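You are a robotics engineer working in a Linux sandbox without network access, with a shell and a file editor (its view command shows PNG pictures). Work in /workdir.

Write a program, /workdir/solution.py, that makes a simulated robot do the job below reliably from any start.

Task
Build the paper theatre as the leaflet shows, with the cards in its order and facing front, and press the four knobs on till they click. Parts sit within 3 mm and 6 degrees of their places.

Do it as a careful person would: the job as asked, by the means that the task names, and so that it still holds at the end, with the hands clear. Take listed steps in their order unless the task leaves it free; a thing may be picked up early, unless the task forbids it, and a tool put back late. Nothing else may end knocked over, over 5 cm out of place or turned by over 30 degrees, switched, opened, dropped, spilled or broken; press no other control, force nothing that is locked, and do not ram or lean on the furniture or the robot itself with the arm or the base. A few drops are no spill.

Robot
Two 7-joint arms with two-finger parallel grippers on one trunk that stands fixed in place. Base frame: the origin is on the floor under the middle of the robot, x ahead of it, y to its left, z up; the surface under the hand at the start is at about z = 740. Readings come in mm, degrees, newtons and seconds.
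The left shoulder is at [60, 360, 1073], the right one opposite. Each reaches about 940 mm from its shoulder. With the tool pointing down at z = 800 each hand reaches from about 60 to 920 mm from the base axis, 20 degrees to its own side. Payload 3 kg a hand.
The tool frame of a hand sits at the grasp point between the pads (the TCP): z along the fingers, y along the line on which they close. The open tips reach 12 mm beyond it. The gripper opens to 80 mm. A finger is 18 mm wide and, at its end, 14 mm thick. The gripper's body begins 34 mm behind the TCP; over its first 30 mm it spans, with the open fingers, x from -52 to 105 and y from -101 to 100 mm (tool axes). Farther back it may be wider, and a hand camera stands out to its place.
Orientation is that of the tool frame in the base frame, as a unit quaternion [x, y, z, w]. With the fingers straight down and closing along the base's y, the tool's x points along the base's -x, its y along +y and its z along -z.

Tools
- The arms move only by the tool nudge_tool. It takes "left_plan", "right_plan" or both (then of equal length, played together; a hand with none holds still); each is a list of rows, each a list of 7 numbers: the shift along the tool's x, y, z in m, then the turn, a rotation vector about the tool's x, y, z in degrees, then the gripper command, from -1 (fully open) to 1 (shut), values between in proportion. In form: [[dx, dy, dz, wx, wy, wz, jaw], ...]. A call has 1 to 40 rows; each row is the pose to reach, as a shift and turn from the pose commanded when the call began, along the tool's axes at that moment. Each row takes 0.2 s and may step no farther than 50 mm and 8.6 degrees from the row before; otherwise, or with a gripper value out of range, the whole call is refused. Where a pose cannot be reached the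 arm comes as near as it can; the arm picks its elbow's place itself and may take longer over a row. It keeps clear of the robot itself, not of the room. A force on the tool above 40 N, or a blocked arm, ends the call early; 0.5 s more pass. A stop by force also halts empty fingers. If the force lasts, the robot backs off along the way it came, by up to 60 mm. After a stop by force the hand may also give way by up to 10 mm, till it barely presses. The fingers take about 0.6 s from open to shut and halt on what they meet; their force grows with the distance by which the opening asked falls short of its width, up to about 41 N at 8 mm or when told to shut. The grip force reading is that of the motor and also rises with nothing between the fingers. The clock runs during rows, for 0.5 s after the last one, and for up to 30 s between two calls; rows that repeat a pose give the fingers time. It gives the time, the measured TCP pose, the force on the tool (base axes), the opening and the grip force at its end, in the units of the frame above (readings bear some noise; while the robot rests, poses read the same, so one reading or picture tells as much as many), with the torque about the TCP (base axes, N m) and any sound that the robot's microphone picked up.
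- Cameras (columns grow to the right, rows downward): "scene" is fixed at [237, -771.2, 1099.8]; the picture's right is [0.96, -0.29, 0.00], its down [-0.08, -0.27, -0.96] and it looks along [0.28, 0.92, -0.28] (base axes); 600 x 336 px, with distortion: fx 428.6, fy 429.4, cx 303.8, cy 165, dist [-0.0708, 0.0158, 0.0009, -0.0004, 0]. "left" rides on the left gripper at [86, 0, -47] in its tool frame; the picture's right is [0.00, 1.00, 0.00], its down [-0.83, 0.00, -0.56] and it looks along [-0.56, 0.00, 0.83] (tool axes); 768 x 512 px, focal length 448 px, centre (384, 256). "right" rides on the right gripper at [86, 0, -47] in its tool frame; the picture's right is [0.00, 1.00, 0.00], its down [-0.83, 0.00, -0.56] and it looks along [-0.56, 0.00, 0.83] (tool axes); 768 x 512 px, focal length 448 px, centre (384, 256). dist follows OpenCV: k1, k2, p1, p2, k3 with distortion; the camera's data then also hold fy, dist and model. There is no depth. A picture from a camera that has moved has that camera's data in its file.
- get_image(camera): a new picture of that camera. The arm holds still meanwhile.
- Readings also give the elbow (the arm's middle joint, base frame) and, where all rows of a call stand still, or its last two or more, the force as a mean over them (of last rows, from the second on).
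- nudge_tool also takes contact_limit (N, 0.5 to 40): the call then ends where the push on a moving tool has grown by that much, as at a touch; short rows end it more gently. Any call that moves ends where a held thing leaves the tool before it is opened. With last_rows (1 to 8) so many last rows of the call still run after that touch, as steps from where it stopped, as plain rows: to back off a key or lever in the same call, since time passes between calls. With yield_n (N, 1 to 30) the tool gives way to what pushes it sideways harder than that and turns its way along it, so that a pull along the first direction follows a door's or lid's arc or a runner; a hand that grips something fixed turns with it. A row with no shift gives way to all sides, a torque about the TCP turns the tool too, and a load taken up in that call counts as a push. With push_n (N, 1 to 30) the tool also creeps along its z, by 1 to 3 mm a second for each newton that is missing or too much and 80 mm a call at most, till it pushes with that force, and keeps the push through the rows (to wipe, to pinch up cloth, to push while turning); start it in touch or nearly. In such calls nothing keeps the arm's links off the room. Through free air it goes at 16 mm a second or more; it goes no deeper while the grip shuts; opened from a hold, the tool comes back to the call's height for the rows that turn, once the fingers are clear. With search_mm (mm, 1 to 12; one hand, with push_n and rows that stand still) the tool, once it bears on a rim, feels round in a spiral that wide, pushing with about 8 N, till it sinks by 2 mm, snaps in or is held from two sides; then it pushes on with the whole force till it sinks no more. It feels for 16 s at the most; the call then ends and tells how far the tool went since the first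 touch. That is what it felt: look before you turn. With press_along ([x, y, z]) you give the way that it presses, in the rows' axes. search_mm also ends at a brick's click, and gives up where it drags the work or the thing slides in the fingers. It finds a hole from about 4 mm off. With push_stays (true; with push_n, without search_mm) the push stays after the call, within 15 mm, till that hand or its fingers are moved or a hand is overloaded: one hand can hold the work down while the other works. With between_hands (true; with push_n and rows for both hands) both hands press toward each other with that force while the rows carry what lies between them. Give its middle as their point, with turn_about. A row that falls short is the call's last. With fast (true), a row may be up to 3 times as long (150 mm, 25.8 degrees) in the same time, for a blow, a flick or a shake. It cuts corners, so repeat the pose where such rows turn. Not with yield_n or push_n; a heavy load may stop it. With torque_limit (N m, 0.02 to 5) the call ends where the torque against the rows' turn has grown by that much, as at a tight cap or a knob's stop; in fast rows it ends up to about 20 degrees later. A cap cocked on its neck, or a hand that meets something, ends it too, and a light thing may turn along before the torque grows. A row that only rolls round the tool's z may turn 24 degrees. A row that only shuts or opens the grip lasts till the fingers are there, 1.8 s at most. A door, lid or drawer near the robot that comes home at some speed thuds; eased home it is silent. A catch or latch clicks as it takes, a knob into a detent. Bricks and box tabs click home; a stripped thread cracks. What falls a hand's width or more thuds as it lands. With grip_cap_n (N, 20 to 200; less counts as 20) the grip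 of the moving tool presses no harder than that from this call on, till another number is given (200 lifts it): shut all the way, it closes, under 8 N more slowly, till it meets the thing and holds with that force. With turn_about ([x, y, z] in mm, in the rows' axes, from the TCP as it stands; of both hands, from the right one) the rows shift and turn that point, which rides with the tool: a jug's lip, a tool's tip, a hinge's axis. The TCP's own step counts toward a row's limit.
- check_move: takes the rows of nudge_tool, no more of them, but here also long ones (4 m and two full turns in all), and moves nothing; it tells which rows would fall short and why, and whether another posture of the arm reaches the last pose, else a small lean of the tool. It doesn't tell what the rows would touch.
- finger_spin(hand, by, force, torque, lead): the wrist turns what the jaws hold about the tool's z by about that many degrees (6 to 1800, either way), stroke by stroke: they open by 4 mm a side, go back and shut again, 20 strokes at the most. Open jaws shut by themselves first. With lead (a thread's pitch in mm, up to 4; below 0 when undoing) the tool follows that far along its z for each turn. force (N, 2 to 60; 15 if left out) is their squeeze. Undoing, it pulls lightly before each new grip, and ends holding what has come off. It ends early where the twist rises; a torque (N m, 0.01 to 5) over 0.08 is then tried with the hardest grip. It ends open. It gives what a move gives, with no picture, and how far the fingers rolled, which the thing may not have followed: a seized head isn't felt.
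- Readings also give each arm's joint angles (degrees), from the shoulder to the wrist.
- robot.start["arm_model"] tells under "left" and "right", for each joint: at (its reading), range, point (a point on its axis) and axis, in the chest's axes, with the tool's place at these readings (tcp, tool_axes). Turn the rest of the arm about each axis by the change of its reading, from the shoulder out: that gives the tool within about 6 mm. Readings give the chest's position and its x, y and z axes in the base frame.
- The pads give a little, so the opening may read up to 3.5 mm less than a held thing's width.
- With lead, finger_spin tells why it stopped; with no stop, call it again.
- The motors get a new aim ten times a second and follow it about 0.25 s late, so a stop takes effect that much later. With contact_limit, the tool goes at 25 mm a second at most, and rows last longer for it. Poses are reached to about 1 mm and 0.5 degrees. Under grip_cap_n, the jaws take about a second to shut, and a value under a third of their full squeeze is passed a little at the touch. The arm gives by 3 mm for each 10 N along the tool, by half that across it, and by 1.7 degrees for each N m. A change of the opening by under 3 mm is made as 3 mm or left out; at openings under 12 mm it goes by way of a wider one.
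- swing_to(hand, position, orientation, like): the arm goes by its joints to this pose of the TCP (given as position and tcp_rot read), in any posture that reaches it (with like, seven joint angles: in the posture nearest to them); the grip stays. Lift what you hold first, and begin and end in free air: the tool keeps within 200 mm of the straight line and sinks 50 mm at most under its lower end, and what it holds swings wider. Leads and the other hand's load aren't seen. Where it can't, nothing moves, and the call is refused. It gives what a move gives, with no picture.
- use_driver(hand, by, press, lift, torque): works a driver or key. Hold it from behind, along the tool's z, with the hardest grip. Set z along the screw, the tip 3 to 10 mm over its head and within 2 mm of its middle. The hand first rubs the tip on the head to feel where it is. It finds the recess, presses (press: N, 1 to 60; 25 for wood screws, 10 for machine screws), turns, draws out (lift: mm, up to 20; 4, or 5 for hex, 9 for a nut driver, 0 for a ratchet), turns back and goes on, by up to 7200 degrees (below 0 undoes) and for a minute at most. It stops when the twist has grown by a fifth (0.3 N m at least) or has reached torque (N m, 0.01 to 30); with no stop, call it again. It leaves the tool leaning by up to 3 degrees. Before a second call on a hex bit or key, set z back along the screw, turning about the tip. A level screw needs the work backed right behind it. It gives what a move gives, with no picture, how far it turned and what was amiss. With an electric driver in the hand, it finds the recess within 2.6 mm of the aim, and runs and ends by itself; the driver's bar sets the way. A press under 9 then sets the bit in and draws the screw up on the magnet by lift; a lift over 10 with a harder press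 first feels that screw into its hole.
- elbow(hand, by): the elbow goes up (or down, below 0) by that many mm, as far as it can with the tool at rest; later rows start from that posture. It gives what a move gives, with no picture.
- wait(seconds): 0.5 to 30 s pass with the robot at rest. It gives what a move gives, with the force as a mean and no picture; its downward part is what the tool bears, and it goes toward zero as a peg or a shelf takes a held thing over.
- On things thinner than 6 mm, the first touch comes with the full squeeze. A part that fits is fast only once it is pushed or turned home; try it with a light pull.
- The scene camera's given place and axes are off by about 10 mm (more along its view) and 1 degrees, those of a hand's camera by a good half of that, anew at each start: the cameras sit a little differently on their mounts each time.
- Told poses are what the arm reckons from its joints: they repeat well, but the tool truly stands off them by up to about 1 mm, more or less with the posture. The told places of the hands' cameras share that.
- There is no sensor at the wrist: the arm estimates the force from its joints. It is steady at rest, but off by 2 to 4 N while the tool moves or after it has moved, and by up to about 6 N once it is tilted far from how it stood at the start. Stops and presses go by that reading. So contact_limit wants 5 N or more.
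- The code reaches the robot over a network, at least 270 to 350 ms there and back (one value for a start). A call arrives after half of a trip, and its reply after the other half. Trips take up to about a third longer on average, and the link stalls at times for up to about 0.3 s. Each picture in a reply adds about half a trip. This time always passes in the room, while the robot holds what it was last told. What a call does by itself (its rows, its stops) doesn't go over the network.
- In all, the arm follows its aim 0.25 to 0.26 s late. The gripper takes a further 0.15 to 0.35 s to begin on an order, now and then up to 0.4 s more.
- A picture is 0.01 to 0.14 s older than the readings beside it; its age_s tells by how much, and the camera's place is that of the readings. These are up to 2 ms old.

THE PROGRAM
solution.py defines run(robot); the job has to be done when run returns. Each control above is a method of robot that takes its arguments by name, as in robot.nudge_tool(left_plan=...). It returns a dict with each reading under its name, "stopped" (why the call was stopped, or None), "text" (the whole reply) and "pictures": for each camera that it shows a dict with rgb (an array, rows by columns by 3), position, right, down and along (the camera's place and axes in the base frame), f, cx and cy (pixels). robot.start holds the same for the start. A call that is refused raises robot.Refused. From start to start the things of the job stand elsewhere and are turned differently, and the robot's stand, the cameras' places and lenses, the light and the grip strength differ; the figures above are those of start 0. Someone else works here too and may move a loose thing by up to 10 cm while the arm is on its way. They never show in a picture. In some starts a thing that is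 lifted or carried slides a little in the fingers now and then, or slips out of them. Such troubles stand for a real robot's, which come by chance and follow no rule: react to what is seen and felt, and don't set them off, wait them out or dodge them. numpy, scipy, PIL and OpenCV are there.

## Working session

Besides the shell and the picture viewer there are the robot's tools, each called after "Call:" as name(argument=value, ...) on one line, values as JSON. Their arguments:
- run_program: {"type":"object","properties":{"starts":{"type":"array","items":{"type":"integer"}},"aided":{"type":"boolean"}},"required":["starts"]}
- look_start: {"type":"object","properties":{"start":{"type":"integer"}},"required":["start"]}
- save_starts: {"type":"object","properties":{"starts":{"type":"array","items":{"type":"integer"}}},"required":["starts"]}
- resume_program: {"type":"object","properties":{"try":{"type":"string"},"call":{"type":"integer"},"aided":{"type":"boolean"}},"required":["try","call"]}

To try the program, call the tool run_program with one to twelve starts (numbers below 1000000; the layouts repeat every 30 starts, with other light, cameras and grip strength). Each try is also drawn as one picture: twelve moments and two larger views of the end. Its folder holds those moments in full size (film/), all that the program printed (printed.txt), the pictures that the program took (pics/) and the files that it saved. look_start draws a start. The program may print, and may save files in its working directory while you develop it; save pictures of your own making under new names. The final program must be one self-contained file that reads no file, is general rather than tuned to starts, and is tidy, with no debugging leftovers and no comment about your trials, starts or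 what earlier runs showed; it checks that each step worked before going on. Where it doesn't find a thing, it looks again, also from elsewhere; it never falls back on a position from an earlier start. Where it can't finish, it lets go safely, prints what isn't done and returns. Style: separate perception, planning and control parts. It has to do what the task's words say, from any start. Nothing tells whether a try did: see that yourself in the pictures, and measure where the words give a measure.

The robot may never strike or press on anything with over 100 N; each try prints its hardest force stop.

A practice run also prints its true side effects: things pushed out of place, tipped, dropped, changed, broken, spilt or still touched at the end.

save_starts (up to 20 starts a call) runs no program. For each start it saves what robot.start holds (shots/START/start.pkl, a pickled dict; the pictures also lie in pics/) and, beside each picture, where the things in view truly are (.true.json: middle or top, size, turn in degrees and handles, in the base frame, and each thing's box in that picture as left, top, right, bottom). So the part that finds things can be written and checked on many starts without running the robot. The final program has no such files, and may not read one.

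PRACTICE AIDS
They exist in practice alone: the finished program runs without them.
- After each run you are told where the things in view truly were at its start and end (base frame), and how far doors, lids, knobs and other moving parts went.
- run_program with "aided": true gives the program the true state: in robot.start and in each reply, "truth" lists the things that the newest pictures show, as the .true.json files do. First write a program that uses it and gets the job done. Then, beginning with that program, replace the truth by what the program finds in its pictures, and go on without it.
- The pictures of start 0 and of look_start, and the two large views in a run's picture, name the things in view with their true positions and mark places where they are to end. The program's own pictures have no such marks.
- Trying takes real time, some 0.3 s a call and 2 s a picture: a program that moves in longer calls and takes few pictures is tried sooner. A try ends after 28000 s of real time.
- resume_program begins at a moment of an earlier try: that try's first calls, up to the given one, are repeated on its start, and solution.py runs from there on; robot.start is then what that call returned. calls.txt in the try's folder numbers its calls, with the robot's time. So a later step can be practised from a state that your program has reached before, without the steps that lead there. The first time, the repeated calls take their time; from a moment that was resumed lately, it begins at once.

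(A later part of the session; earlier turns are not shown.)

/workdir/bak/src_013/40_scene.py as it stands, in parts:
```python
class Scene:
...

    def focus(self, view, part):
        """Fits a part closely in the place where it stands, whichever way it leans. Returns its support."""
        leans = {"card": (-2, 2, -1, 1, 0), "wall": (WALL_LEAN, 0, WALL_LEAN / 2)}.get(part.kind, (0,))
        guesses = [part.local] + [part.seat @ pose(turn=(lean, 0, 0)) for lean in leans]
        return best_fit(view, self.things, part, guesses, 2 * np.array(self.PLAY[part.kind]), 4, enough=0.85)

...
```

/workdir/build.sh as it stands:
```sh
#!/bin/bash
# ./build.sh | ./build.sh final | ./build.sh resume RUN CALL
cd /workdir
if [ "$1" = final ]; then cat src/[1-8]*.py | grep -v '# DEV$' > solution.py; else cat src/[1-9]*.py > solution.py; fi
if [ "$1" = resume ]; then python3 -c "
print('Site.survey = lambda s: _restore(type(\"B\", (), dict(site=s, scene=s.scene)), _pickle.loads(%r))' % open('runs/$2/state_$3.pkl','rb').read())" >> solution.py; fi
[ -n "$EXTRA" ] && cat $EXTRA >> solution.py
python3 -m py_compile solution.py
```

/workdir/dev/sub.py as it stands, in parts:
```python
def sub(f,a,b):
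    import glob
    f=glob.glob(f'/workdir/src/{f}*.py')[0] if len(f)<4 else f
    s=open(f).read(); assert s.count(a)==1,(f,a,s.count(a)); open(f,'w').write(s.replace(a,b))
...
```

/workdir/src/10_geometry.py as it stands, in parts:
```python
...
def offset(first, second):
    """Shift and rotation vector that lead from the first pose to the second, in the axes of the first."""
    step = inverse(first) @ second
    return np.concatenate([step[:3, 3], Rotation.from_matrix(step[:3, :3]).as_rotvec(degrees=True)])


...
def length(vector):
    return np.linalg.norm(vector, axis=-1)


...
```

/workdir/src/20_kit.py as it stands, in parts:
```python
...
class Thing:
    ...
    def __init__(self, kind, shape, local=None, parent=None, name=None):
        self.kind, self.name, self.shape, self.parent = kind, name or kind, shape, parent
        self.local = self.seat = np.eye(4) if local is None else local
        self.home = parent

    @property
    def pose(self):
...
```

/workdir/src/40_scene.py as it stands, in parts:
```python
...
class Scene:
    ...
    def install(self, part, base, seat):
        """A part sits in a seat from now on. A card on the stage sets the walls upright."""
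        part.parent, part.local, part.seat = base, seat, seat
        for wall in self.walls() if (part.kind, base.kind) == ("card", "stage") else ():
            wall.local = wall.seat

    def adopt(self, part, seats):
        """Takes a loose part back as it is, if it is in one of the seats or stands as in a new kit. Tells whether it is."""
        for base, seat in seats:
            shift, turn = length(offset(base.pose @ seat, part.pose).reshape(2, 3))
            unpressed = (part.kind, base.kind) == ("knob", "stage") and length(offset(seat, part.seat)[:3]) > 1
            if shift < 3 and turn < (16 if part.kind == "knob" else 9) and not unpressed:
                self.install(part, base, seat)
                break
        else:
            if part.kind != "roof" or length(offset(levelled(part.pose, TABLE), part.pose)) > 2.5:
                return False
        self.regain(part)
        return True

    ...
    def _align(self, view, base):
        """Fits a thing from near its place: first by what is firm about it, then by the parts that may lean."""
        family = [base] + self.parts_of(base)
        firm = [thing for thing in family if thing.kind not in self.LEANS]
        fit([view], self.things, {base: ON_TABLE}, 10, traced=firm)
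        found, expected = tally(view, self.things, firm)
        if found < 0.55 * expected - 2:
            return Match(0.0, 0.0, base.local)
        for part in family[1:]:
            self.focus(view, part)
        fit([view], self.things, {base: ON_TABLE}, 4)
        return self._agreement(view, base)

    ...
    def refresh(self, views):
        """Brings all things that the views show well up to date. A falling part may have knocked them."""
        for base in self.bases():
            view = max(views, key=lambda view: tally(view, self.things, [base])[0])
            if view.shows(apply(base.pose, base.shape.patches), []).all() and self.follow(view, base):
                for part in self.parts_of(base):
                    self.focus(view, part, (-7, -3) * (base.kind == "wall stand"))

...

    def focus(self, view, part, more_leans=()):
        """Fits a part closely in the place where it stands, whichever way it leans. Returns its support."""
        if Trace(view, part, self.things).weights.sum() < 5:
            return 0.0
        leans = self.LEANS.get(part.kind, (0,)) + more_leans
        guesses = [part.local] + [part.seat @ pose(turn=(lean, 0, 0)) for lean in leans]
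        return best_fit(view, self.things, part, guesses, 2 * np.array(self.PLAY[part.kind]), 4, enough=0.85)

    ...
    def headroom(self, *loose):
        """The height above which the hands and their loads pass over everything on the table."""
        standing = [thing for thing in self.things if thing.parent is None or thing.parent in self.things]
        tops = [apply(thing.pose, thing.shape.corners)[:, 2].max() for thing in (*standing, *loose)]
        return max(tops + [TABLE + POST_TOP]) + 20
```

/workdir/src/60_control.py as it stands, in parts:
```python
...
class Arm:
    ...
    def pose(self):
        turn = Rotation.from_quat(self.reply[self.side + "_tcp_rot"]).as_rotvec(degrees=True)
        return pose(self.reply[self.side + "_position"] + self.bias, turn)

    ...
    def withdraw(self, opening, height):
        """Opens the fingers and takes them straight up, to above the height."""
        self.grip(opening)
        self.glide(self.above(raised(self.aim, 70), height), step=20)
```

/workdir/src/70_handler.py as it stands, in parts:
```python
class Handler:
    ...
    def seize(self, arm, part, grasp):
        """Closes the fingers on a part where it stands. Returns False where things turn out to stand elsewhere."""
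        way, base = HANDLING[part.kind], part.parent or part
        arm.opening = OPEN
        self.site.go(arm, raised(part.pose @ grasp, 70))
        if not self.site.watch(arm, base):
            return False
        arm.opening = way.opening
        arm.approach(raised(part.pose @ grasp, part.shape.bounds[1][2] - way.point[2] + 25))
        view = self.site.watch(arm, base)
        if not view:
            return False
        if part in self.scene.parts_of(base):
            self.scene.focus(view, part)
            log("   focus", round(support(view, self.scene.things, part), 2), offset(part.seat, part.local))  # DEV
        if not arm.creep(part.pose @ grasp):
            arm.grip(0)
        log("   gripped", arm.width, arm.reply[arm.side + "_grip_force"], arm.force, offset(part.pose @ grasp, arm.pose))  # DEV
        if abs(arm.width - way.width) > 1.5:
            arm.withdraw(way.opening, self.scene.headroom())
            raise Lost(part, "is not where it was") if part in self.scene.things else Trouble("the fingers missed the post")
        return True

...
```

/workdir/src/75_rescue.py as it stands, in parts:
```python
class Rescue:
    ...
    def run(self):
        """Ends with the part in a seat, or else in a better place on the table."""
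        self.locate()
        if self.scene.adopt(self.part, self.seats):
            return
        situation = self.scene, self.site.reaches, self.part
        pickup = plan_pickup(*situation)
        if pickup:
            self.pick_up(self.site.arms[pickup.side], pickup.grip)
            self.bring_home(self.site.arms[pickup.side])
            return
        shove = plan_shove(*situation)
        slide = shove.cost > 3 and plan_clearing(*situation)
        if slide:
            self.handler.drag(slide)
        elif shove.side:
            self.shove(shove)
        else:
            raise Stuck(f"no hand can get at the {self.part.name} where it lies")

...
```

```bash
cd /workdir && cat src/50* src/55* && cat src/90* && cat dev/lg.sh dev/sub.py
```

```text
# ======================================================================================================================
# Planning
# ======================================================================================================================

DOWN = np.diag([-1.0, 1.0, -1.0, 1.0])      # fingers down, the camera on the robot's side


def hand_pose(x, y, z, yaw=0.0, pitch=0.0):
    """The hand with its fingers down. With a pitch above zero, its camera looks more steeply down."""
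    return upright(x, y, z, yaw) @ pose(turn=(0, pitch, 0)) @ DOWN


def looking_at(point, distance, yaw, pitch=0.0):
    """The pose of a hand whose camera has the point in the middle of the picture's free part."""
    return hand_pose(*point, yaw, pitch) @ pose(-Eye.MOUNT[:3, 3] - distance * unit((-0.47, 0, 0.88)))


class Reach:
    """What one arm can reach, from the robot's own model of it."""

    def __init__(self, side, start):
        model = start["arm_model"][side]
        points = np.array(model["point"])
        axis = np.array(model["tool_axes"][2])
        to_tool = np.array(model["tcp"]) - points[5]
        self.shoulder = np.array(start["chest position"]) + points[0]
        self.full_length = length(points[3] - points[1]) + length(points[5] - points[3])
        self.tool_length = to_tool @ axis
        self.wrist_offset = length(to_tool - self.tool_length * axis)
        self.sign = 1 if side == "left" else -1
        self.roll_middle = np.mean(model["range"][6])
        self.roll_range = np.ptp(model["range"][6]) / 2

    def spare_length(self, hands):
        """How much farther the arm could stretch at these poses."""
        ray = ((self.shoulder - hands[..., None, :3, 3]) @ hands[..., :3, :3])[..., 0, :]
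        return self.full_length - np.hypot(ray[..., 2] + self.tool_length, length(ray[..., :2]) - self.wrist_offset)

    def wrist(self, hand):
        """About where the forearm ends."""
        aside = unit(apply(inverse(hand), self.shoulder)[:2])
        return apply(hand, (*self.wrist_offset * aside, -self.tool_length))

    def turns(self, hands):
        """The hand's yaw, counted the way the wrist can turn, and the wrist's roll from the middle of its range."""
        yaw = np.degrees(np.arctan2(-hands[..., 1, 0] - hands[..., 0, 1], hands[..., 1, 1] - hands[..., 0, 0]))
        bearing = np.degrees(np.arctan2(hands[..., 1, 3] - self.shoulder[1], hands[..., 0, 3] - self.shoulder[0]))
        roll = wrap(self.sign * (yaw - bearing) - self.roll_middle)
        return bearing + self.sign * (roll + self.roll_middle), roll

    def strain(self, hands):
        """Zero for a comfortable pose, and 1 or more for one that is out of reach."""
        spare_roll = self.roll_range - abs(self.turns(hands)[1])
        return np.maximum((45 - self.spare_length(hands)) / 41, (60 - spare_roll) / 42).clip(0) ** 2

    def overbend(self, hands):
        """How much more the fingers point away from the shoulder than the wrist allows with ease at that distance."""
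        ray = hands[..., :2, 3] - self.shoulder[:2]
        return ((unit(ray) * hands[..., :2, 2]).sum(axis=-1) - np.maximum(0.3, (length(ray) - 400) / 500)).clip(0)

    def split(self, hand):
        """The hand's yaw, and its lean as a rotation vector."""
        yaw = self.turns(hand)[0]
        return yaw, offset(np.eye(4), hand @ DOWN @ upright(0, 0, 0, -yaw))[3:]

    def path(self, start, end, step, turn_step):
        """Poses on the straight way from start to end, with the wrist turning the way round that it can."""
        (yaw0, lean0), (yaw1, lean1) = self.split(start), self.split(end)
        shift = end[:3, 3] - start[:3, 3]
        count = int(max(length(shift) / step, np.hypot(yaw1 - yaw0, length(lean1 - lean0)) / turn_step)) + 1
        shares = np.arange(1, count + 1) / count
        if length(shift) / count > 15 or abs(yaw1 - yaw0) / count > 4:
            shares = np.append(shares - 0.5 / count, 1)
        return [pose(start[:3, 3] + share * shift, lean0 + share * (lean1 - lean0))
                @ upright(0, 0, 0, yaw0 + share * (yaw1 - yaw0)) @ DOWN for share in shares]


# How each kind of thing is handled: its width in the fingers, their opening around it, the grasp point in the thing,
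# the shifts and tilts within its plane that a grasp may have, and how far above its seat it enters and is let go.
Handling = collections.namedtuple("Handling", "width opening point shifts tilts entry release")
HANDLING = {"figure": Handling(4.0, 22, (0, 0, 26), (0,), (0, -9, 9, -16, 16), TAB, 0),
            "wall": Handling(13.0, 32, (0, -2.5, 100), (0, -20, 20), (0, -8, 8, -16, 16), FOOT, 0),
            "card": Handling(2.0, 18, (0, 0, 100), (0, -25, 25), (0, -8, 8, -16, 16), WALL_TOP - FLOOR, 15),
            "roof": Handling(14.0, 36, (0, 0, 25), (0,), (0, -8, 8, -16, 16), POST_TOP - WALL_TOP, 0),
            "knob": Handling(16.5, 32, (0, 0, 15), (0,), (0,), POST_TOP - ROOF_TOP, 0),
            "post": Handling(5.0, 24, (0, 0, 0), (0,), (0,), 0, 0)}
IMPOSSIBLE = 10.0                   # the cost of each hand pose that is out of reach or has no room
FACING = ((90, -3), (60, -3), (120, -3))
ASKANCE = ((10, 15), (50, 15), (130, 15), (170, 15))
Transfer = collections.namedtuple("Transfer", "cost side part grasp seat")


def building_steps():
    """The steps of the leaflet. Each lists its parts: a name and the poses on the stage that are right for it."""
    steps = [[(name, [upright(x, y, FLOOR - TAB, yaw) for yaw in (0, 180)]) for name, (x, y) in zip(FIGURE_COLOURS, SLOTS)],
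             [("wall", [upright(side * WALL_X, BOX_MIDDLE, FLOOR - FOOT, -90 * side)]) for side in SIGNS]]
    steps += [[(name, [upright(0, BOX_MIDDLE + y, FLOOR)])] for name, y in zip(CARD_COLOURS, GROOVES)]
    steps += [[("roof", [upright(0, BOX_MIDDLE, WALL_TOP, yaw) for yaw in (0, 180)])]]
    return steps + [[("knob", [upright(x, y, ROOF_TOP, yaw) for yaw in range(0, 360, 30)]) for x, y in POSTS]]


def open_steps(scene):
    """What is left to do of the leaflet's steps."""
    taken = [part.seat[:3, 3] for part in scene.parts_of(scene["stage"])]
    steps = [[(name, seats) for name, seats in step if all(length(seats[0][:3, 3] - place) > 1 for place in taken)]
             for step in building_steps()]
    return [step for step in steps if step]


@functools.cache
def grasps(kind):
    """The ways to hold a thing: their costs, and the tool's poses in the thing's frame."""
    way = HANDLING[kind]
    choices = list(itertools.product(way.shifts, way.tilts, range(0, 360, 90 if kind in ("knob", "post") else 180)))
    return (np.array([(shift / 50) ** 2 + (tilt / 30) ** 2 for shift, tilt, _ in choices]),
            np.array([pose(np.add(way.point, (shift, 0, 0)), (0, tilt, 0)) @ upright(0, 0, 0, yaw) @ DOWN
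                      for shift, tilt, yaw in choices]))


def reach_cost(reach, hands):
    """How hard it is for an arm to come down to these poses."""
    strain = np.maximum(reach.strain(hands), reach.strain(raised(hands, 140)))
    return strain + IMPOSSIBLE * (strain >= 1) + 0.1 * (reach.turns(hands)[1] / 150) ** 2 + 4 * reach.overbend(hands)


def crowding(hand, opening, points):
    """How near the hand comes to the points on its way down to a pose: from 1 on it is too near."""
    boxes = hand_boxes(opening)
    boxes[:, 2, 0] = -260
    local = apply(inverse(hand), points)
    local = local[(length(local[:, :2]) < 125) & (local[:, 2] < 18), None]
    gaps = length(np.maximum(0, np.maximum(boxes[..., 0] - local, local - boxes[..., 1]))).min(axis=0, initial=99)
    body_gap, finger_gap = gaps[:-6].min(), gaps[-6:].min()
    return max(0.0, (16 - body_gap) / 11, (3 - finger_gap) / 2) ** 2


def room_cost(hand, opening, points):
    cost = crowding(hand, opening, points)
    return cost + IMPOSSIBLE * (cost >= 1)


def can_look(reach, hand, obstacles):
    return reach.strain(hand) < 0.4 and hand[0, 3] > 300 and not crowding(hand, 80, obstacles)


def viewpoints(scene, reach, base, distance, sides):
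    """The hand poses from which an arm's camera can look at a thing from the given sides (its yaw and the pitch)."""
    hands = [looking_at(base.pose[:3, 3] + (0, 0, 45), distance, yaw_of(base.pose) + sign * yaw, pitch)
             for yaw, pitch in sides for sign in SIGNS]
    leaflet = scene.obstacles(*scene.things)
    return [hand for hand in hands if can_look(reach, hand, leaflet)]


def circling(scene, reach, point, distance):
    """Up to four hand poses from which an arm's camera sees a point from different sides."""
    def is_blind(hand):
        return hidden_from((hand @ Eye.MOUNT)[:3, 3], [point + (0, 0, 20)], scene.things)[0]

    leaflet, hands = scene.obstacles(*scene.things), []
    for yaw in range(0, 360, 20):
        options = [looking_at(point, distance, yaw, pitch) for pitch in (0, 18, -15)]
        hands += sorted((hand for hand in options if can_look(reach, hand, leaflet)), key=is_blind)[:1]
    hands = list(itertools.filterfalse(is_blind, hands)) or hands
    hands.sort(key=lambda hand: reach.turns(hand)[1])
    return [hands[index] for index in sorted(set(np.linspace(0, len(hands) - 1, 4 * bool(hands)).round().astype(int)))]


def stepping_back(scene, reach, hand):
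    """A pose near this one from which the camera also sees what is now straight below it."""
    leaflet = scene.obstacles(*scene.things)
    hands = [pose(shift * unit(hand[:3, 0] * (1, 1, 0))) @ hand @ pose(turn=(0, pitch, 0)) for shift, pitch in ((80, 0), (40, 10), (0, 20))]
    return min(hands, key=lambda other: max(reach.strain(other), 0.3) + crowding(other, 0, leaflet))


def transfers(scene, reaches, name, seats):
    """For each loose part of that name and each arm: the costs, by reach alone, of all seats and grasps."""
    stage = scene["stage"]
    for part in scene.things:
        if part.name == name and part.parent is not stage:
            costs, hands = grasps(part.kind)
            at_seats = stage.pose @ np.array(seats)[:, None] @ hands
            for side, reach in reaches.items():
                yield part, side, costs + reach_cost(reach, part.pose @ hands) + reach_cost(reach, at_seats)


def plan_transfer(scene, reaches, step):
    """The easiest way to bring one of a step's parts to its seat."""
    options = [Transfer(cost, side, part, grasps(part.kind)[1][grasp], seats[seat]) for name, seats in step
               for part, side, costs in transfers(scene, reaches, name, seats)
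               for (seat, grasp), cost in np.ndenumerate(costs)]
    obstacles = functools.cache(scene.obstacles)
    best = options[0]._replace(cost=np.inf)
    for option in sorted(options, key=lambda option: option.cost):
        cost, _, part, grasp, seat = option
        way = HANDLING[part.kind]
        for hand in (grasp, part.pose @ grasp, raised(scene["stage"].pose @ seat @ grasp, way.release)):
            if cost < best.cost:
                cost += room_cost(hand, way.opening, part.shape.cloud if hand is grasp else obstacles(part))
        if cost < best.cost:
            best = option._replace(cost=cost)
    return best




# ---- development only: records the robot's replies
import pickle as _pickle, time as _time
class _Rec:
    def __init__(s, robot):
        s._r = robot; s.start = robot.start; s.Refused = robot.Refused; s._f = open('rec.pkl', 'wb'); s._n = 0
        s._dump('start', {}, robot.start)
    def _dump(s, name, kw, r):
        r = dict(r); r['pictures'] = {k: {**p, 'rgb': cv2.imencode('.png', np.asarray(p['rgb'], np.uint8))[1]} for k, p in r.get('pictures', {}).items()}
        _pickle.dump((name, kw, r), s._f); s._f.flush()
    def __getattr__(s, name):
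        def call(**kw):
            r = getattr(s._r, name)(**kw); s._n += 1; s._dump(name, kw, r); _LOG['n'] = s._n
            return r
        return call
_LOG = {'n': 0}
def log(*a, level=0):
    if level <= 1: print(f"[{_LOG['n']}]", *a, flush=True, file=_LOG.setdefault('f', None) or _LOG.__setitem__('f', open('log.txt', 'w')) or _LOG['f'])
def _extra(r):
    return {k: v for k, v in r.items() if not k.startswith(('left', 'right', 'chest', 'stopped', 'text', 'time', 'truth', 'pictures'))}
def _snapshot(b):
    T = b.scene.things
    st = {'things': [(t.kind, t.name, T.index(t.parent) if t.parent in T else None, t.local, t.seat) for t in T],
          'arms': {k: (a.bias, a.eye.correction, a.aim, a.opening) for k, a in b.site.arms.items()}, 'field': b.scene.field, 'leaflet': b.scene.leaflet.local,
          'lost': [(t.kind, t.name, None, t.local, t.seat) for t in b.scene.lost]}
    _pickle.dump(st, open(f"state_{_LOG['n']}.pkl", 'wb'))
def _restore(b, st):
    proto = {t.kind: t for k in Scene.BASES for t in stocked(k)}
    n0 = len(st['things']); st['things'] += st.get('lost', [])
    T = [Thing(k, figure_shape(FIGURE_PROFILES[n]) if k == 'figure' else proto[k].shape, l, None, n) for k, n, p, l, s in st['things']]
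    for t, (k, n, p, l, s) in zip(T, st['things']): t.parent = None if p is None else T[p]; t.seat = s
    b.scene.things, b.scene.lost = T[:n0], T[n0:]
    for t in T: t.home = next((b.scene[k] for k in STANDS if STANDS[k].part == t.kind), None)
    b.scene.field, b.scene.leaflet = st['field'], Thing('leaflet', leaflet_shape(), st['leaflet'])
    for k, a in b.site.arms.items(): a.bias, a.eye.correction, a.aim, a.opening = st['arms'][k]; a.bias = np.zeros(3) if isinstance(a.bias, list) else a.bias
_look = Arm.look
def _look2(arm):
    view = _look(arm); S = _LOG.get('site')
    if S is not None and S.scene.leaflet is not None:
        T = S.scene.things
        st = {'things': [(t.kind, t.name, T.index(t.parent) if t.parent in T else None if t.parent is None else -1, t.local, t.seat) for t in T],
              'eye': arm.eye.correction, 'pads': (arm.pads.local, arm.pads.seat), 'width': arm.width, 'side': arm.side, 'n': _LOG['n']}
        with open(_LOG.get('looks', 'looks.pkl'), 'ab') as f: _pickle.dump(st, f)
    return view
Arm.look = _look2
_site_init = Site.__init__
def _site_init2(s, robot): _site_init(s, robot); _LOG['site'] = s
Site.__init__ = _site_init2
_run = run
def run(robot):
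    np.set_printoptions(precision=2, suppress=True, linewidth=200)
    t = _time.time()
    _run(_Rec(robot))
    print('real', round(_time.time() - t), 'cpu', round(_time.process_time()))
#!/bin/bash
# lg.sh RUN FROM TO
awk -v a=$2 -v b=$3 '{n=substr($1,2)+0; if(n>=a&&n<=b)print}' /workdir/runs/$1*/log.txt | sed 's/  */ /g' | grep -vE "${X:-zzzz}" | cut -c1-${W:-140}
def sub(f,a,b):
    import glob
    f=glob.glob(f'/workdir/src/{f}*.py')[0] if len(f)<4 else f
    s=open(f).read(); assert s.count(a)==1,(f,a,s.count(a)); open(f,'w').write(s.replace(a,b))
def cut(f,a,b,new):
    import glob
    f=glob.glob(f'/workdir/src/{f}*.py')[0] if len(f)<4 else f
    s=open(f).read(); assert s.count(a)==1,(f,a,s.count(a)); i=s.index(a); j=s.index(b,i+1) if b else len(s); open(f,'w').write(s[:i]+new+s[j:])
```

```bash
cd /workdir && X="follow|then" W=150 dev/lg.sh 043_start27 150 240 | head -60; echo; X="follow|then" W=150 dev/lg.sh 043_start19 115 215 | head -50
```

```text
[153] focus 0.82 [-0.24 0.02 -0.02 2.75 -0.09 0.09]
[155] gripped 13.0 42.1 [ 0. 0.9 -0.5] [-0.07 0.45 0.15 -0.29 0.12 -0.24]
[157] !! stopped in row 5 (right hand): the held thing left the tool; the commanded pose is now the measured one None 0.0
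[157] TROUBLE the wall slipped out of the fingers
[167] LOCATED wall [ 740.52 -211.69 802.62] up [0. 0.33 0.95] top towards [-0.02 -0.33] [33.09 0.88]
[175] LOCATED wall [ 740.41 -211.47 802.48] up [0. 0.32 0.95] top towards [-0.02 -0.32] [34.61 0.87]
[175] pickup 2.07 ('right', array([ 0. , -2.5, -118. , 0. , 0. , 0. ]), 15, 24)
[178] near [66.46 96.75] [-0.33 0.19 -0.2 0.15 -0.14 0.14]
[179] short -2.0 [ 0.9 1. -2.1]
[181] closed 14.0 [1.1 3.6 0.3]
[182] up 12.5 [ 0.6 0.6 -2.1] False
[183] up 12.5 [ 0.4 -0.6 -3. ] False
[184] up 12.5 [ 0.4 -0.5 -2.9] False
[185] up 12.5 [ 0.1 0.5 -3.2] False
[186] up 12.5 [-0.3 -1. -2.3] False
[187] up 12.5 [ 0.4 0.2 -2.2] False
[191] GAUGED 0.9 [-0.26 0.09 -1.97 -1.1 0.21 -0.02]
[191] GOAL 0.03 stage [ 0.26 -2.5 -114.03 0. -0.21 0. ]
[194] in hand [31. 0.81] [-0.33 -0.31 -1.64 -1.15 0.39 -0. ] | alt [32.48 0.83] [ 0.5 0.97 -0.23]
[194] at [ -1. -0.85 149.64 1.27 0.33 -0.34]
[197] in hand [32.3 0.82] [-0.29 -0.3 -1.67 -1.07 0.4 -0.02] | alt [32.26 0.82] [ 0.64 0.87 -0.25]
[197] at [ 0.64 -0.57 18.83 -0.3 -0.15 0.13]
[198] lowered [-0.16 -0.25 1.75 0.07 -1.07 0.15] [ 0.3 -0.1 0.1] False {}
[201] VERIFY wall 0.77 [-0.36 0.27 -0.08 2.64 -0.1 -0.02]
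[201] PICK wall right 0.97 [ 0. -2.5 -100. 0. -8. 0. ]
[203] MOVED wall stand True [23.78 1.25 2.19 0.05 -0.02 0.05]
[203] PICK wall right 1.04 [ 0. -2.5 -100. 0. -8. 0. ]
[207] focus 0.28 [ 0.23 0.95 0.11 0.93 -0.15 -0.14]
[208] gripped 32.2 0.0 [ 0.6 -0.6 -0.4] [ -2.39 -0.24 -24.94 -0.28 0.01 -0.28]
[210] TROUBLE the wall is not where it was
[218] LOCATED wall [ 736.32 -298.03 800.7 ] up [-0. -0.12 0.99] top towards [-0.01 -0.12] [33.12 0.86]
[226] LOCATED wall [ 736.42 -297.96 800.43] up [-0. -0.12 0.99] top towards [-0.01 -0.12] [31.96 0.8 ]
[226] PICK wall right 1.04 [ 0. -2.5 -100. 0. -8. 0. ]
[230] focus 0.25 [ 0.05 0.08 0.03 0.1 -0.06 -0.04]
[231] gripped 32.5 0.1 [ 0.8 0.1 -0.9] [ -2.81 0.72 -24.62 0. -0.03 -0.4 ]
[233] TROUBLE the wall is not where it was

[117] focus 0.84 [-0.21 0.09 -0.05 2.49 0.13 0.05]
[119] gripped 12.9 20.2 [0.1 1.1 1.3] [-0.19 -0.13 0.17 0.1 -0.04 0.03]
[121] !! stopped in row 4 (right hand): the held thing left the tool; the commanded pose is now the measured one None 0.0
[121] TROUBLE the wall slipped out of the fingers
[131] LOCATED wall [ 760.5 -259.5 800.47] up [ 0. -0.12 0.99] top towards [-0.06 0.1 ] [31.34 0.86]
[139] LOCATED wall [ 760.23 -259.52 800.48] up [ 0. -0.12 0.99] top towards [-0.06 0.1 ] [36.95 0.85]
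[139] PICK wall right 0.33 [ 0. -2.5 -100. 0. -8. 0. ]
[143] focus 0.19 [-0.05 -0.01 0.02 0.03 -0.03 -0.1 ]
[144] gripped 31.5 0.0 [ 0.6 -0.4 2.2] [ -3.44 -0.45 -24.43 0.3 -0.02 -0.25]
[146] TROUBLE the wall is not where it was
[154] LOCATED wall [ 760.41 -259.31 800.5 ] up [ 0. -0.11 0.99] top towards [-0.06 0.1 ] [32.46 0.87]
[162] LOCATED wall [ 760.26 -259.35 800.21] up [ 0. -0.11 0.99] top towards [-0.06 0.1 ] [37.68 0.85]
[162] PICK wall right 0.35 [ 0. -2.5 -100. 0. -8. 0. ]
[166] focus 0.2 [-0.03 0.1 -0.01 0.1 -0.02 -0.1 ]
[167] gripped 31.8 0.0 [1.3 1.1 1.7] [ -2.32 -0.15 -24.5 -0.19 -0.32 -0.16]
[169] TROUBLE the wall is not where it was
[177] LOCATED wall [ 760.32 -259.27 800.49] up [ 0. -0.11 0.99] top towards [-0.06 0.1 ] [31.31 0.84]
[185] LOCATED wall [ 760.4 -259.31 800.61] up [ 0. -0.11 0.99] top towards [-0.06 0.1 ] [39.01 0.84]
[185] PICK wall right 0.4 [ 0. -2.5 -100. 0. -8. 0. ]
[189] MOVED wall stand False [ 0.12 -0.05 -0.49 0.01 0.09 0.09]
[189] PICK wall right 0.38 [ 0. -2.5 -100. 0. -8. 0. ]
[193] focus 0.2 [ 0.03 -0. -0.03 0.05 0.03 -0.03]
[194] gripped 32.1 0.0 [-0.7 0.9 2.1] [ -3.01 -0.85 -24.02 -0.11 -0.1 -0.39]
[196] TROUBLE the wall is not where it was
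[204] LOCATED wall [ 760.47 -259.35 800.55] up [ 0. -0.11 0.99] top towards [-0.06 0.1 ] [30.94 0.84]
[212] LOCATED wall [ 760.56 -259.02 800.28] up [ 0. -0.11 0.99] top towards [-0.06 0.1 ] [36.84 0.84]
[212] PICK wall right 0.34 [ 0. -2.5 -100. 0. -8. 0. ]
```

```bash
cd /workdir/dev && cat > e.py <<'EOF'
from sub import *
sub('40','''                    self.focus(view, part, (-7, -3) * (base.kind == "wall stand"))''','''                    self.focus(view, part)''')
sub('40','''    def focus(self, view, part, more_leans=()):''','''    def focus(self, view, part):''')
sub('40','''self.LEANS.get(part.kind, (0,)) + more_leans''','''self.LEANS.get(part.kind, (0,)) + (-7, -3.5) * (part.parent.kind == "wall stand")''')
sub('40','''            shift, turn = length(offset(base.pose @ seat, part.pose).reshape(2, 3))
''','''            error = offset(base.pose @ seat, part.pose)
            shift, turn = length(error.reshape(2, 3))
''')
sub('40','''                self.install(part, base, seat)
                break
''','''                self.install(part, base, seat)
                part.local = seat @ pose(turn=(error[3] * (part.kind in self.LEANS), 0, 0))
                break
''')
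sub('20','''        self.home = parent
''','''        self.home = parent
        self.misses = 0             # how often the fingers did not find it in a seat
''')
sub('70','''            arm.withdraw(way.opening, self.scene.headroom())
            raise Lost''','''            arm.withdraw(way.opening, self.scene.headroom())
            part.misses += 1
            raise Lost''')
sub('75','''        if self.scene.adopt(self.part, self.seats):
''','''        if self.scene.adopt(self.part, [seat for seat in self.seats if self.part.misses < 2 or seat[0].kind == "stage"]):
''')
EOF
python3 e.py; grep -n "focus(" ../src/*.py; cd ..; ls runs/043_start27/state*; ./build.sh resume 043_start27 201
```

```text
../src/40_scene.py:131:            self.focus(view, part)
../src/40_scene.py:178:                    self.focus(view, part)
../src/40_scene.py:186:    def focus(self, view, part):
../src/40_scene.py:195:        share = self.focus(view, part)
../src/40_scene.py:208:        shares = [self.focus(view, wall) for wall in self.walls()]
../src/40_scene.py:254:            self.focus(view, part)
../src/70_handler.py:20:            self.scene.focus(view, part)
runs/043_start27/state_111.pkl
runs/043_start27/state_122.pkl
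runs/043_start27/state_132.pkl
runs/043_start27/state_148.pkl
runs/043_start27/state_159.pkl
runs/043_start27/state_201.pkl
runs/043_start27/state_203.pkl
runs/043_start27/state_210.pkl
runs/043_start27/state_226.pkl
runs/043_start27/state_233.pkl
runs/043_start27/state_249.pkl
runs/043_start27/state_256.pkl
runs/043_start27/state_272.pkl
runs/043_start27/state_279.pkl
runs/043_start27/state_295.pkl
runs/043_start27/state_302.pkl
runs/043_start27/state_318.pkl
runs/043_start27/state_325.pkl
runs/043_start27/state_341.pkl
runs/043_start27/state_348.pkl
runs/043_start27/state_35.pkl
runs/043_start27/state_364.pkl
runs/043_start27/state_371.pkl
runs/043_start27/state_387.pkl
runs/043_start27/state_394.pkl
runs/043_start27/state_410.pkl
runs/043_start27/state_45.pkl
runs/043_start27/state_62.pkl
runs/043_start27/state_79.pkl
runs/043_start27/state_90.pkl
```

```bash
cd /workdir && X="follow|then|in hand| at " W=170 dev/lg.sh 043_start25 300 470 | head -70
```

```text
[300] UNWIND left [ 37.3 -60.9 -57.4 145.6 -48.1 82.4 9. ]
[301] unwound [-29.8 -29.7 -2. 149.8 -1.5 59.9 -31. ] [-0.82 -1.02 -1.07 -0.34 0.11 0.23]
[304] near [33.69 50.16] [-0.47 -0.09 -0.96 0.21 0.46 1.55]
[305] short -2.0 [-1.8 0.5 1. ]
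[310] closed 9.4 [-2.3 0.2 1.4]
[311] up 9.4 [-1.8 1.4 0.3] False
[312] up 9.4 [-2.1 0.3 1.2] False
[313] up 9.4 [-2. 2.1 2.5] False
[314] up 9.4 [-1.5 0.9 1.1] False
[315] up 9.4 [-0.7 1.2 1.9] False
[316] up 9.4 [-1.4 1.2 0.9] False
[317] up 9.4 [-1.2 1.1 0.7] False
[321] GAUGED 0.89 [-2.07 -0.7 -2.81 1.53 0.02 -0.25]
[326] HANDED 1.8 [-0.4 2.4 -0.3] [-0.6 0.7 -0.7]
[329] UNWIND right [-141.9 62.1 121.9 145.5 -48.9 83. 9. ]
[330] unwound [-30.4 -29.5 -1.6 149.6 -0.9 59.9 -31.6] [-1.32 -1.14 0.15 0. -0. -0.34]
[334] GAUGED 0.9 [ 0.87 -0.34 1.3 -0.33 0.22 0.12]
[334] GOAL 0.0 stage [ -0.87 0. -101.3 0. -0.22 0. ]
[341] lowered [-0.83 0.67 14.5 0.01 0.4 0.21] [ 0.5 -0.6 -0.1] False {}
[344] VERIFY hill 0.78 [-0.85 -0.51 -0.03 -0.51 -0.01 0.3 ]
[344] PICK lake left 0.01 [ 0. 0. -100. 0. 0. 0.]
[348] focus 0.86 [-0.11 0.03 -0.11 -1.98 -0.16 -0.12]
[350] gripped 1.6 38.7 [ 0.5 0.5 -0.4] [-0.37 -0.3 -0.3 -0.25 0. -0.14]
[357] lowered [-0.23 -0.24 14.53 -0.24 -0.06 0.3 ] [0.3 0.3 1. ] False {}
[360] VERIFY lake 0.79 [-0.71 -0.46 -0.02 -0.31 -0.01 0.15]
[360] PICK meadow left 0.01 [ 0. 0. -100. 0. 0. 0.]
[364] focus 0.86 [ 0.04 -0.07 -0.08 1.91 -0.08 -0.02]
[366] gripped 2.0 39.1 [ 0.6 -1.3 1. ] [ 0.03 -0.06 0.28 -0.1 0.07 0.06]
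[373] lowered [-0.54 -0.45 15.32 -0.23 0.28 0.02] [ 1.1 0.5 -0.3] False {}
[376] VERIFY meadow 0.81 [-0.08 -0.59 -0.01 -0.14 0. -0.01]
[376] PICK curtain left 0.01 [ 0. 0. -100. 0. 0. 0.]
[380] focus 0.85 [-0.34 -0.32 0.02 -3.84 -0.01 0.04]
[382] gripped 1.6 38.8 [ 0.7 -0.1 -0.4] [-0.2 -0.46 -0.16 0.28 -0.1 0. ]
[385] DROP curtain
[385] TROUBLE the curtain was dropped
[388] LOCATED curtain [580.43 -66.3 766.14] up [-0.25 -0.95 0.19] top towards [ 0.54 -0.82] [65.43 0.81]
[396] LOCATED curtain [581.12 -66.73 766.58] up [-0.25 -0.95 0.2 ] top towards [ 0.54 -0.82] [60.3 0.9]
[396] pickup 7.1 ('left', array([-25. , -11.5, -6. , -90. , -0. , -0. ]), 0, 28)
[400] near [33.46 33.87] [-1.26 0.57 0.08 -0.11 -0.4 0.08]
[401] short -2.0 [ 2.1 -0.1 -1.2]
[406] closed 11.2 [ 0.6 -0.3 -1.2]
[407] up 11.2 [ 1. -0.2 -2.2] False
[408] up 11.2 [ 1.7 -1.1 -1.6] False
[409] up 11.2 [ 1.7 -0.6 -0.9] False
[410] up 11.2 [ 1.9 0. -1.2] False
[411] up 11.2 [ 1.9 -1. -2.5] False
[412] up 11.2 [ 2.5 -0.8 -2. ] False
[413] up 11.2 [ 1.4 -0.3 -1. ] False
[417] GAUGED 0.54 [ 0.88 -0.61 20.96 -4.78 -1.13 1.22]
[419] GAUGED 0.85 [ 0.71 0.53 0.28 -0.22 0.17 -0.01]
[424] HANDED 1.8 [ 0.8 0.8 -2.6] [-0.3 1.2 -1. ]
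[431] GAUGED 0.7 [ 1.19 0.51 -4.25 -2.02 1.7 1.88]
[431] GOAL 1.02 card rack [ 26.32 0. -95.79 -2.67 -0. -179.98]
[434] SLID curtain [ 1.09 -0.12 8.95 -0.11 -2.85 0.01]
[440] lowered [-0.01 0.61 -0.77 0.18 1.25 0.11] [-3. -0.2 -0.3] False {}
[443] VERIFY curtain 0.85 [ 0.28 0.25 -0.02 0.17 0. -0. ]
[443] PICK curtain right 0.0 [ 0. 0. -100. -0. -0. -180.]
[447] focus 0.87 [ 0.32 0.36 -0.02 0.24 -0.01 -0.03]
[449] gripped 1.6 39.2 [-2.8 -1.4 -0.3] [ 0.44 -0.22 0.33 0.05 0.02 -0.11]
[456] lowered [-1.53 1.1 47.98 0.36 -0.12 0.23] [-3.5 0.5 1.8] True {}
[457] FAILED curtain 
[464] lowered [-1.38 0.86 47.46 0.39 -0.05 -0.04] [-2.9 1.9 2.2] True {}
[465] FAILED curtain 
```

Call:
resume_program(try="043_start27", call=201)

```text
start 27: the program ran to its end; ended at 973 s after 228 calls; force stops 0; side effects: none; picture: runs/044_start27/film.png
truly, at the start (base frame, mm): theatre stage middle [642.0, 68.0, 809.0], turned -145.0 degrees; side wall middle [741.0, -198.0, 801.0], turned -93.0 degrees; side wall middle [737.0, -268.0, 801.0], turned 87.0 degrees; sky card middle [695.0, 297.0, 795.0], turned -86.0 degrees; cloud card middle [489.0, 283.0, 795.0], turned -86.0 degrees; mountain card middle [612.0, 291.0, 795.0], turned -86.0 degrees; hill card middle [447.0, 280.0, 795.0], turned -86.0 degrees; lake card middle [572.0, 288.0, 795.0], turned -86.0 degrees; meadow card middle [653.0, 294.0, 795.0], turned -86.0 degrees; curtain card middle [531.0, 286.0, 795.0], turned -86.0 degrees; theatre roof middle [591.0, -191.0, 760.0], turned -88.0 degrees; tree figure middle [483.0, -9.0, 771.0], turned -79.0 degrees; house figure middle [462.0, 99.0, 767.0], turned -79.0 degrees; boat figure middle [472.0, 45.0, 769.0], turned -79.0 degrees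; roof knob middle [454.0, -136.0, 759.0], turned -89.0 degrees; roof knob middle [455.0, -181.0, 759.0], turned -89.0 degrees
truly, at the end (base frame, mm): theatre stage middle [665.0, 41.0, 809.0], turned -119.0 degrees; side wall middle [646.0, -26.0, 804.0], turned 61.0 degrees; side wall middle [713.0, 93.0, 804.0], turned -119.0 degrees; sky card middle [719.0, 12.0, 808.0], turned -119.0 degrees; cloud card middle [705.0, 18.0, 808.0], turned -119.0 degrees; mountain card middle [692.0, 25.0, 808.0], turned -119.0 degrees; hill card middle [679.0, 33.0, 808.0], turned -119.0 degrees; lake card middle [667.0, 41.0, 808.0], turned -119.0 degrees; meadow card middle [654.0, 48.0, 808.0], turned -119.0 degrees; curtain card middle [641.0, 56.0, 808.0], turned -119.0 degrees; theatre roof middle [679.0, 34.0, 880.0], turned -119.0 degrees; tree figure middle [637.0, 117.0, 775.0], turned -119.0 degrees; boat figure middle [586.0, 27.0, 773.0], turned -119.0 degrees; roof knob middle [678.0, -55.0, 877.0], turned -90.0 degrees; roof knob middle [681.0, 122.0, 877.0], turned -59.0 degrees; roof knob middle [605.0, -14.0, 877.0], turned -89.0 degrees
The theatre is built.
real 460 cpu 26
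```

```bash
cd /workdir/dev && cat show.py | head -20; python3 show.py 043_start25 3 0.6 376 386 452 455 457 465 2>&1 | tail -3
```

```text
from lib import *
# show.py run cols scale n n n
rec=load(sys.argv[1]); ims=[]
for n in map(int,sys.argv[4:]):
    while rec[n][0]!='get_image': n-=1
    im=cv2.rotate(decode(rec[n][2]['pictures'][rec[n][1]['camera']])['rgb'][:,:,::-1],cv2.ROTATE_180).copy(); cv2.putText(im,str(n),(5,25),0,0.8,(0,0,255),2); ims.append(im)
montage(ims,int(sys.argv[2]),sc=float(sys.argv[3]))
```

```bash
cd /workdir; X="follow|then|in hand| at " W=150 dev/lg.sh 044_start27 0 25; X="follow|then|in hand| at " W=150 dev/lg.sh 043_start25 466 700 | head -30
```

```text
[0] PICK wall right 0.97 [ 0. -2.5 -100. 0. -8. 0. ]
[2] MOVED wall stand True [23.22 -0.68 -0.48 0.05 0.11 0.03]
[2] PICK wall right 1.07 [ 0. -2.5 -100. 0. -8. 0. ]
[6] focus 0.85 [ 0.25 -0.82 -0.28 -6.51 0.03 -0.01]
[8] gripped 13.0 42.0 [ 0.8 -0.2 -1.3] [-0.06 0.25 0.22 0.15 -0.44 0.02]
[12] SLID wall [ 1.83 -0.18 8.67 -0.09 0.08 0. ]
[18] lowered [-0.54 -0.17 0.52 -0.15 -1.13 -0.19] [0.2 0.3 0.1] False {}
[21] VERIFY wall 0.72 [-0.06 0.2 -0.19 2.61 0.05 0.14]
[21] PICK sky left 0.02 [ 0. 0. -100. 0. 0. 0.]
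[472] lowered [-0.19 1.04 48.48 0.25 0.1 -0.05] [-3.1 0.6 1.9] True {}
[473] FAILED curtain 
[480] lowered [ 0.18 0.37 48.17 0.11 -0.09 0.1 ] [-1.2 1.5 0.3] True {}
[481] FAILED curtain 
[488] lowered [ 0.16 -0.02 48.09 0.06 -0.1 -0.1 ] [-3. -0.6 1.2] True {}
[489] FAILED curtain 
[496] lowered [ 0.1 1.35 46.79 0.17 -0.17 -0.05] [-1.6 -0.3 1.4] True {}
[497] FAILED curtain 
[498] TROUBLE the curtain does not go in
[499] LAG [ 0.29 -1.57 3.1 -0.23 -0.34 -0.46]
[500] TROUBLE, putting back 1.0
[506] lowered [-0.08 -0.04 12.47 -0.02 1.25 0.12] [-1.9 -0.4 0.6] True {}
[507] grounded [ 0.03 0.15 -0.68]
[508] rubbed [ 0.2 -0.49 10.99 -0.06 1.18 0.1 ] [-0.9 -1.1 0.8] False
[509] lowered [ 0.09 -0.59 0.79 -0.06 1.18 0.1 ] [-1.3 -0.1 1.8] False {}
[512] VERIFY curtain 0.86 [ 0.72 -0.01 -0.06 0.01 -0. -0.04]
[512] PICK curtain right 0.0 [ 0. 0. -100. -0. -0. -180.]
[516] focus 0.88 [ 1.01 0.01 -0.08 0.03 -0. -0.08]
[518] gripped 1.6 39.4 [-2.5 1.1 2.3] [ 0.18 -0.16 -0.1 -0.06 0.06 0.27]
[525] lowered [-0.13 0.91 45.97 0.32 -0.22 0.31] [-1.1 -0.2 0.8] True {}
[526] FAILED curtain 
[533] lowered [-0.64 -0.06 47.26 -0.03 0.34 -0.3 ] [-2.1 -0.2 1. ] True {}
[534] FAILED curtain 
[541] lowered [-0.09 0.34 46.79 0.12 -0.13 0.12] [-3.4 -0.7 0.3] True {}
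[542] FAILED curtain 
[549] lowered [-1.03 0.77 46.93 0.06 0.17 0.07] [-1.8 -0.3 0.8] True {}
[550] FAILED curtain 
[557] lowered [-0.07 0.84 46.59 0.15 -0.15 0.06] [-2.5 1.5 3. ] True {}
[558] FAILED curtain 
[565] lowered [-0.31 1.05 45.57 0.13 -0.14 0.02] [-2.1 0.5 1.7] True {}
```

View /tmp/m.png

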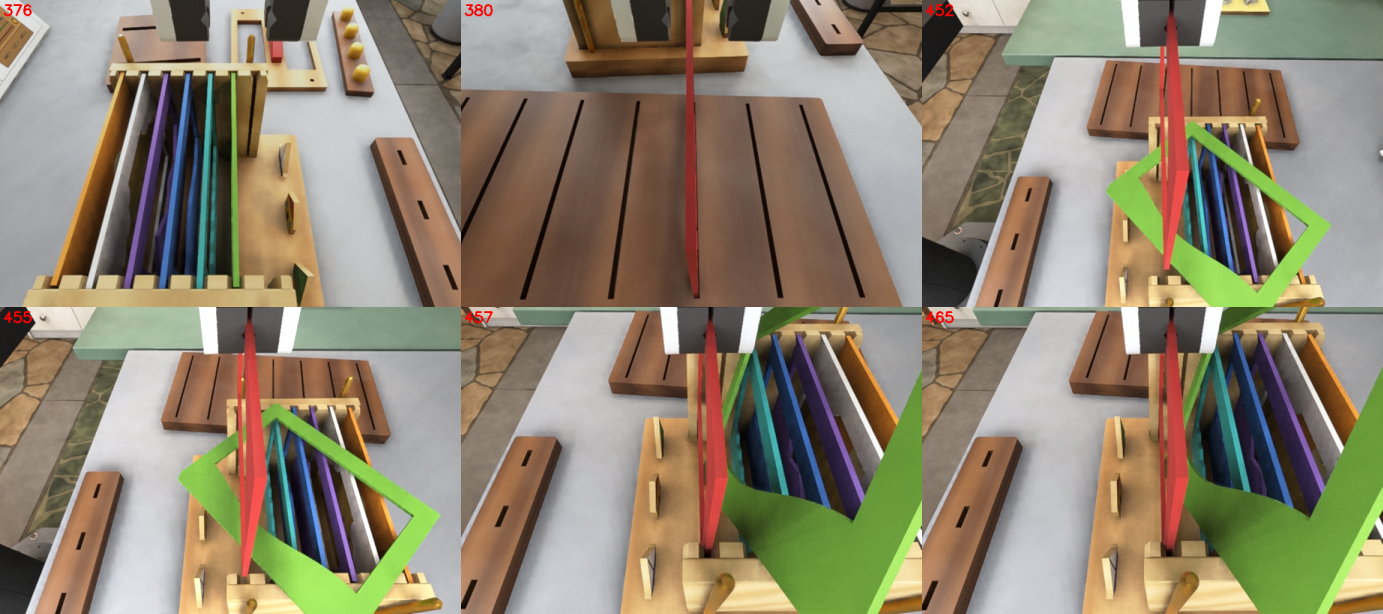

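```bash
cd /workdir/dev && python3 show.py 043_start25 3 0.6 388 392 396 400 417 419 431 434 443 2>&1 | tail -3
```

```text
(no output)
```

View /tmp/m.png

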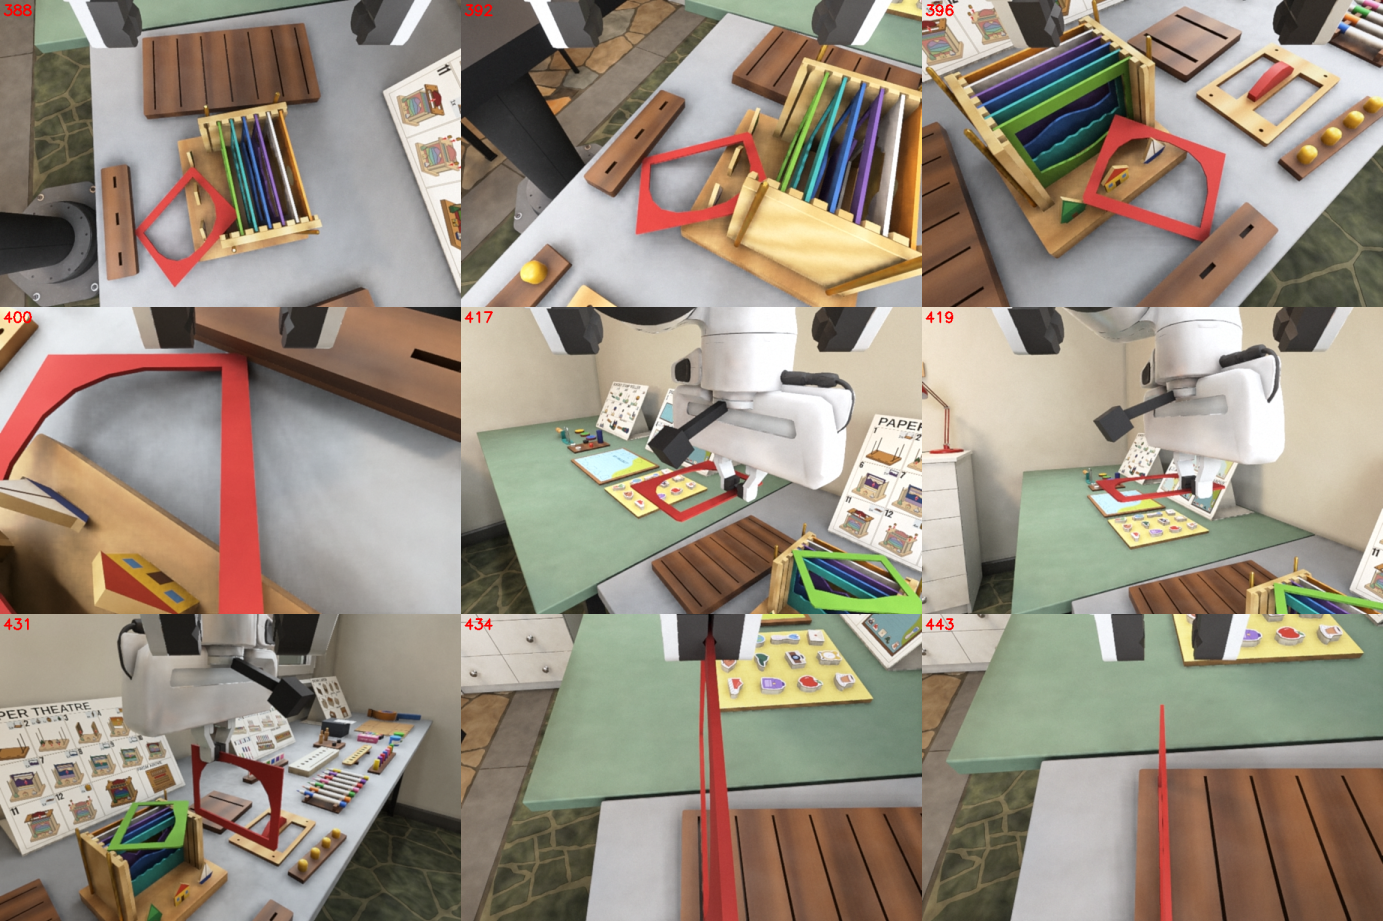

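```bash
cd /workdir/dev; cat t48.py | head -30; python3 t48.py 043_start18:157 043_start24:66 043_start26:64 043_start20:60 043_start26:365 043_start19:533 2>&1 | tail -3
```

```text
from lib import *
ims=[]
for a in sys.argv[1:]:
    run,n=a.split(':'); sc,R=state(run,int(n)); part=sc.lost[0]; m=apply(part.pose,part.shape.middle); im=np.full((500,500,3),255,np.uint8)
    P=lambda p:(int(250-(p[1]-m[1])*1.4),int(250-(p[0]-m[0])*1.4))
    ob=sc.obstacles(part)
    for p in ob[np.argsort(ob[:,2])]:
        h=p[2]-TABLE; cv2.circle(im,P(p),1,(190,190,190) if h<20 else (0,160,0) if h<60 else (0,0,0),-1)
    for p in apply(part.pose,part.shape.cloud): cv2.circle(im,P(p),1,(0,0,255),-1)
    ims.append(im)
montage(ims,3)
    d=glob.glob(f'/workdir/runs/{run}')[0]; n=min(k for k in (int(f.split('_')[-1][:-4]) for f in glob.glob(d+'/state_*')) if k>=n)
                                              ~~~^^^^^^^^^^^^^^^^^^^^^^^^^^^^^^^^^^^^^^^^^^^^^^^^^^^^^^^^^^^^^^^^^^^^^^^^^^^^^^^^^^
ValueError: min() iterable argument is empty
```

View /tmp/m.png

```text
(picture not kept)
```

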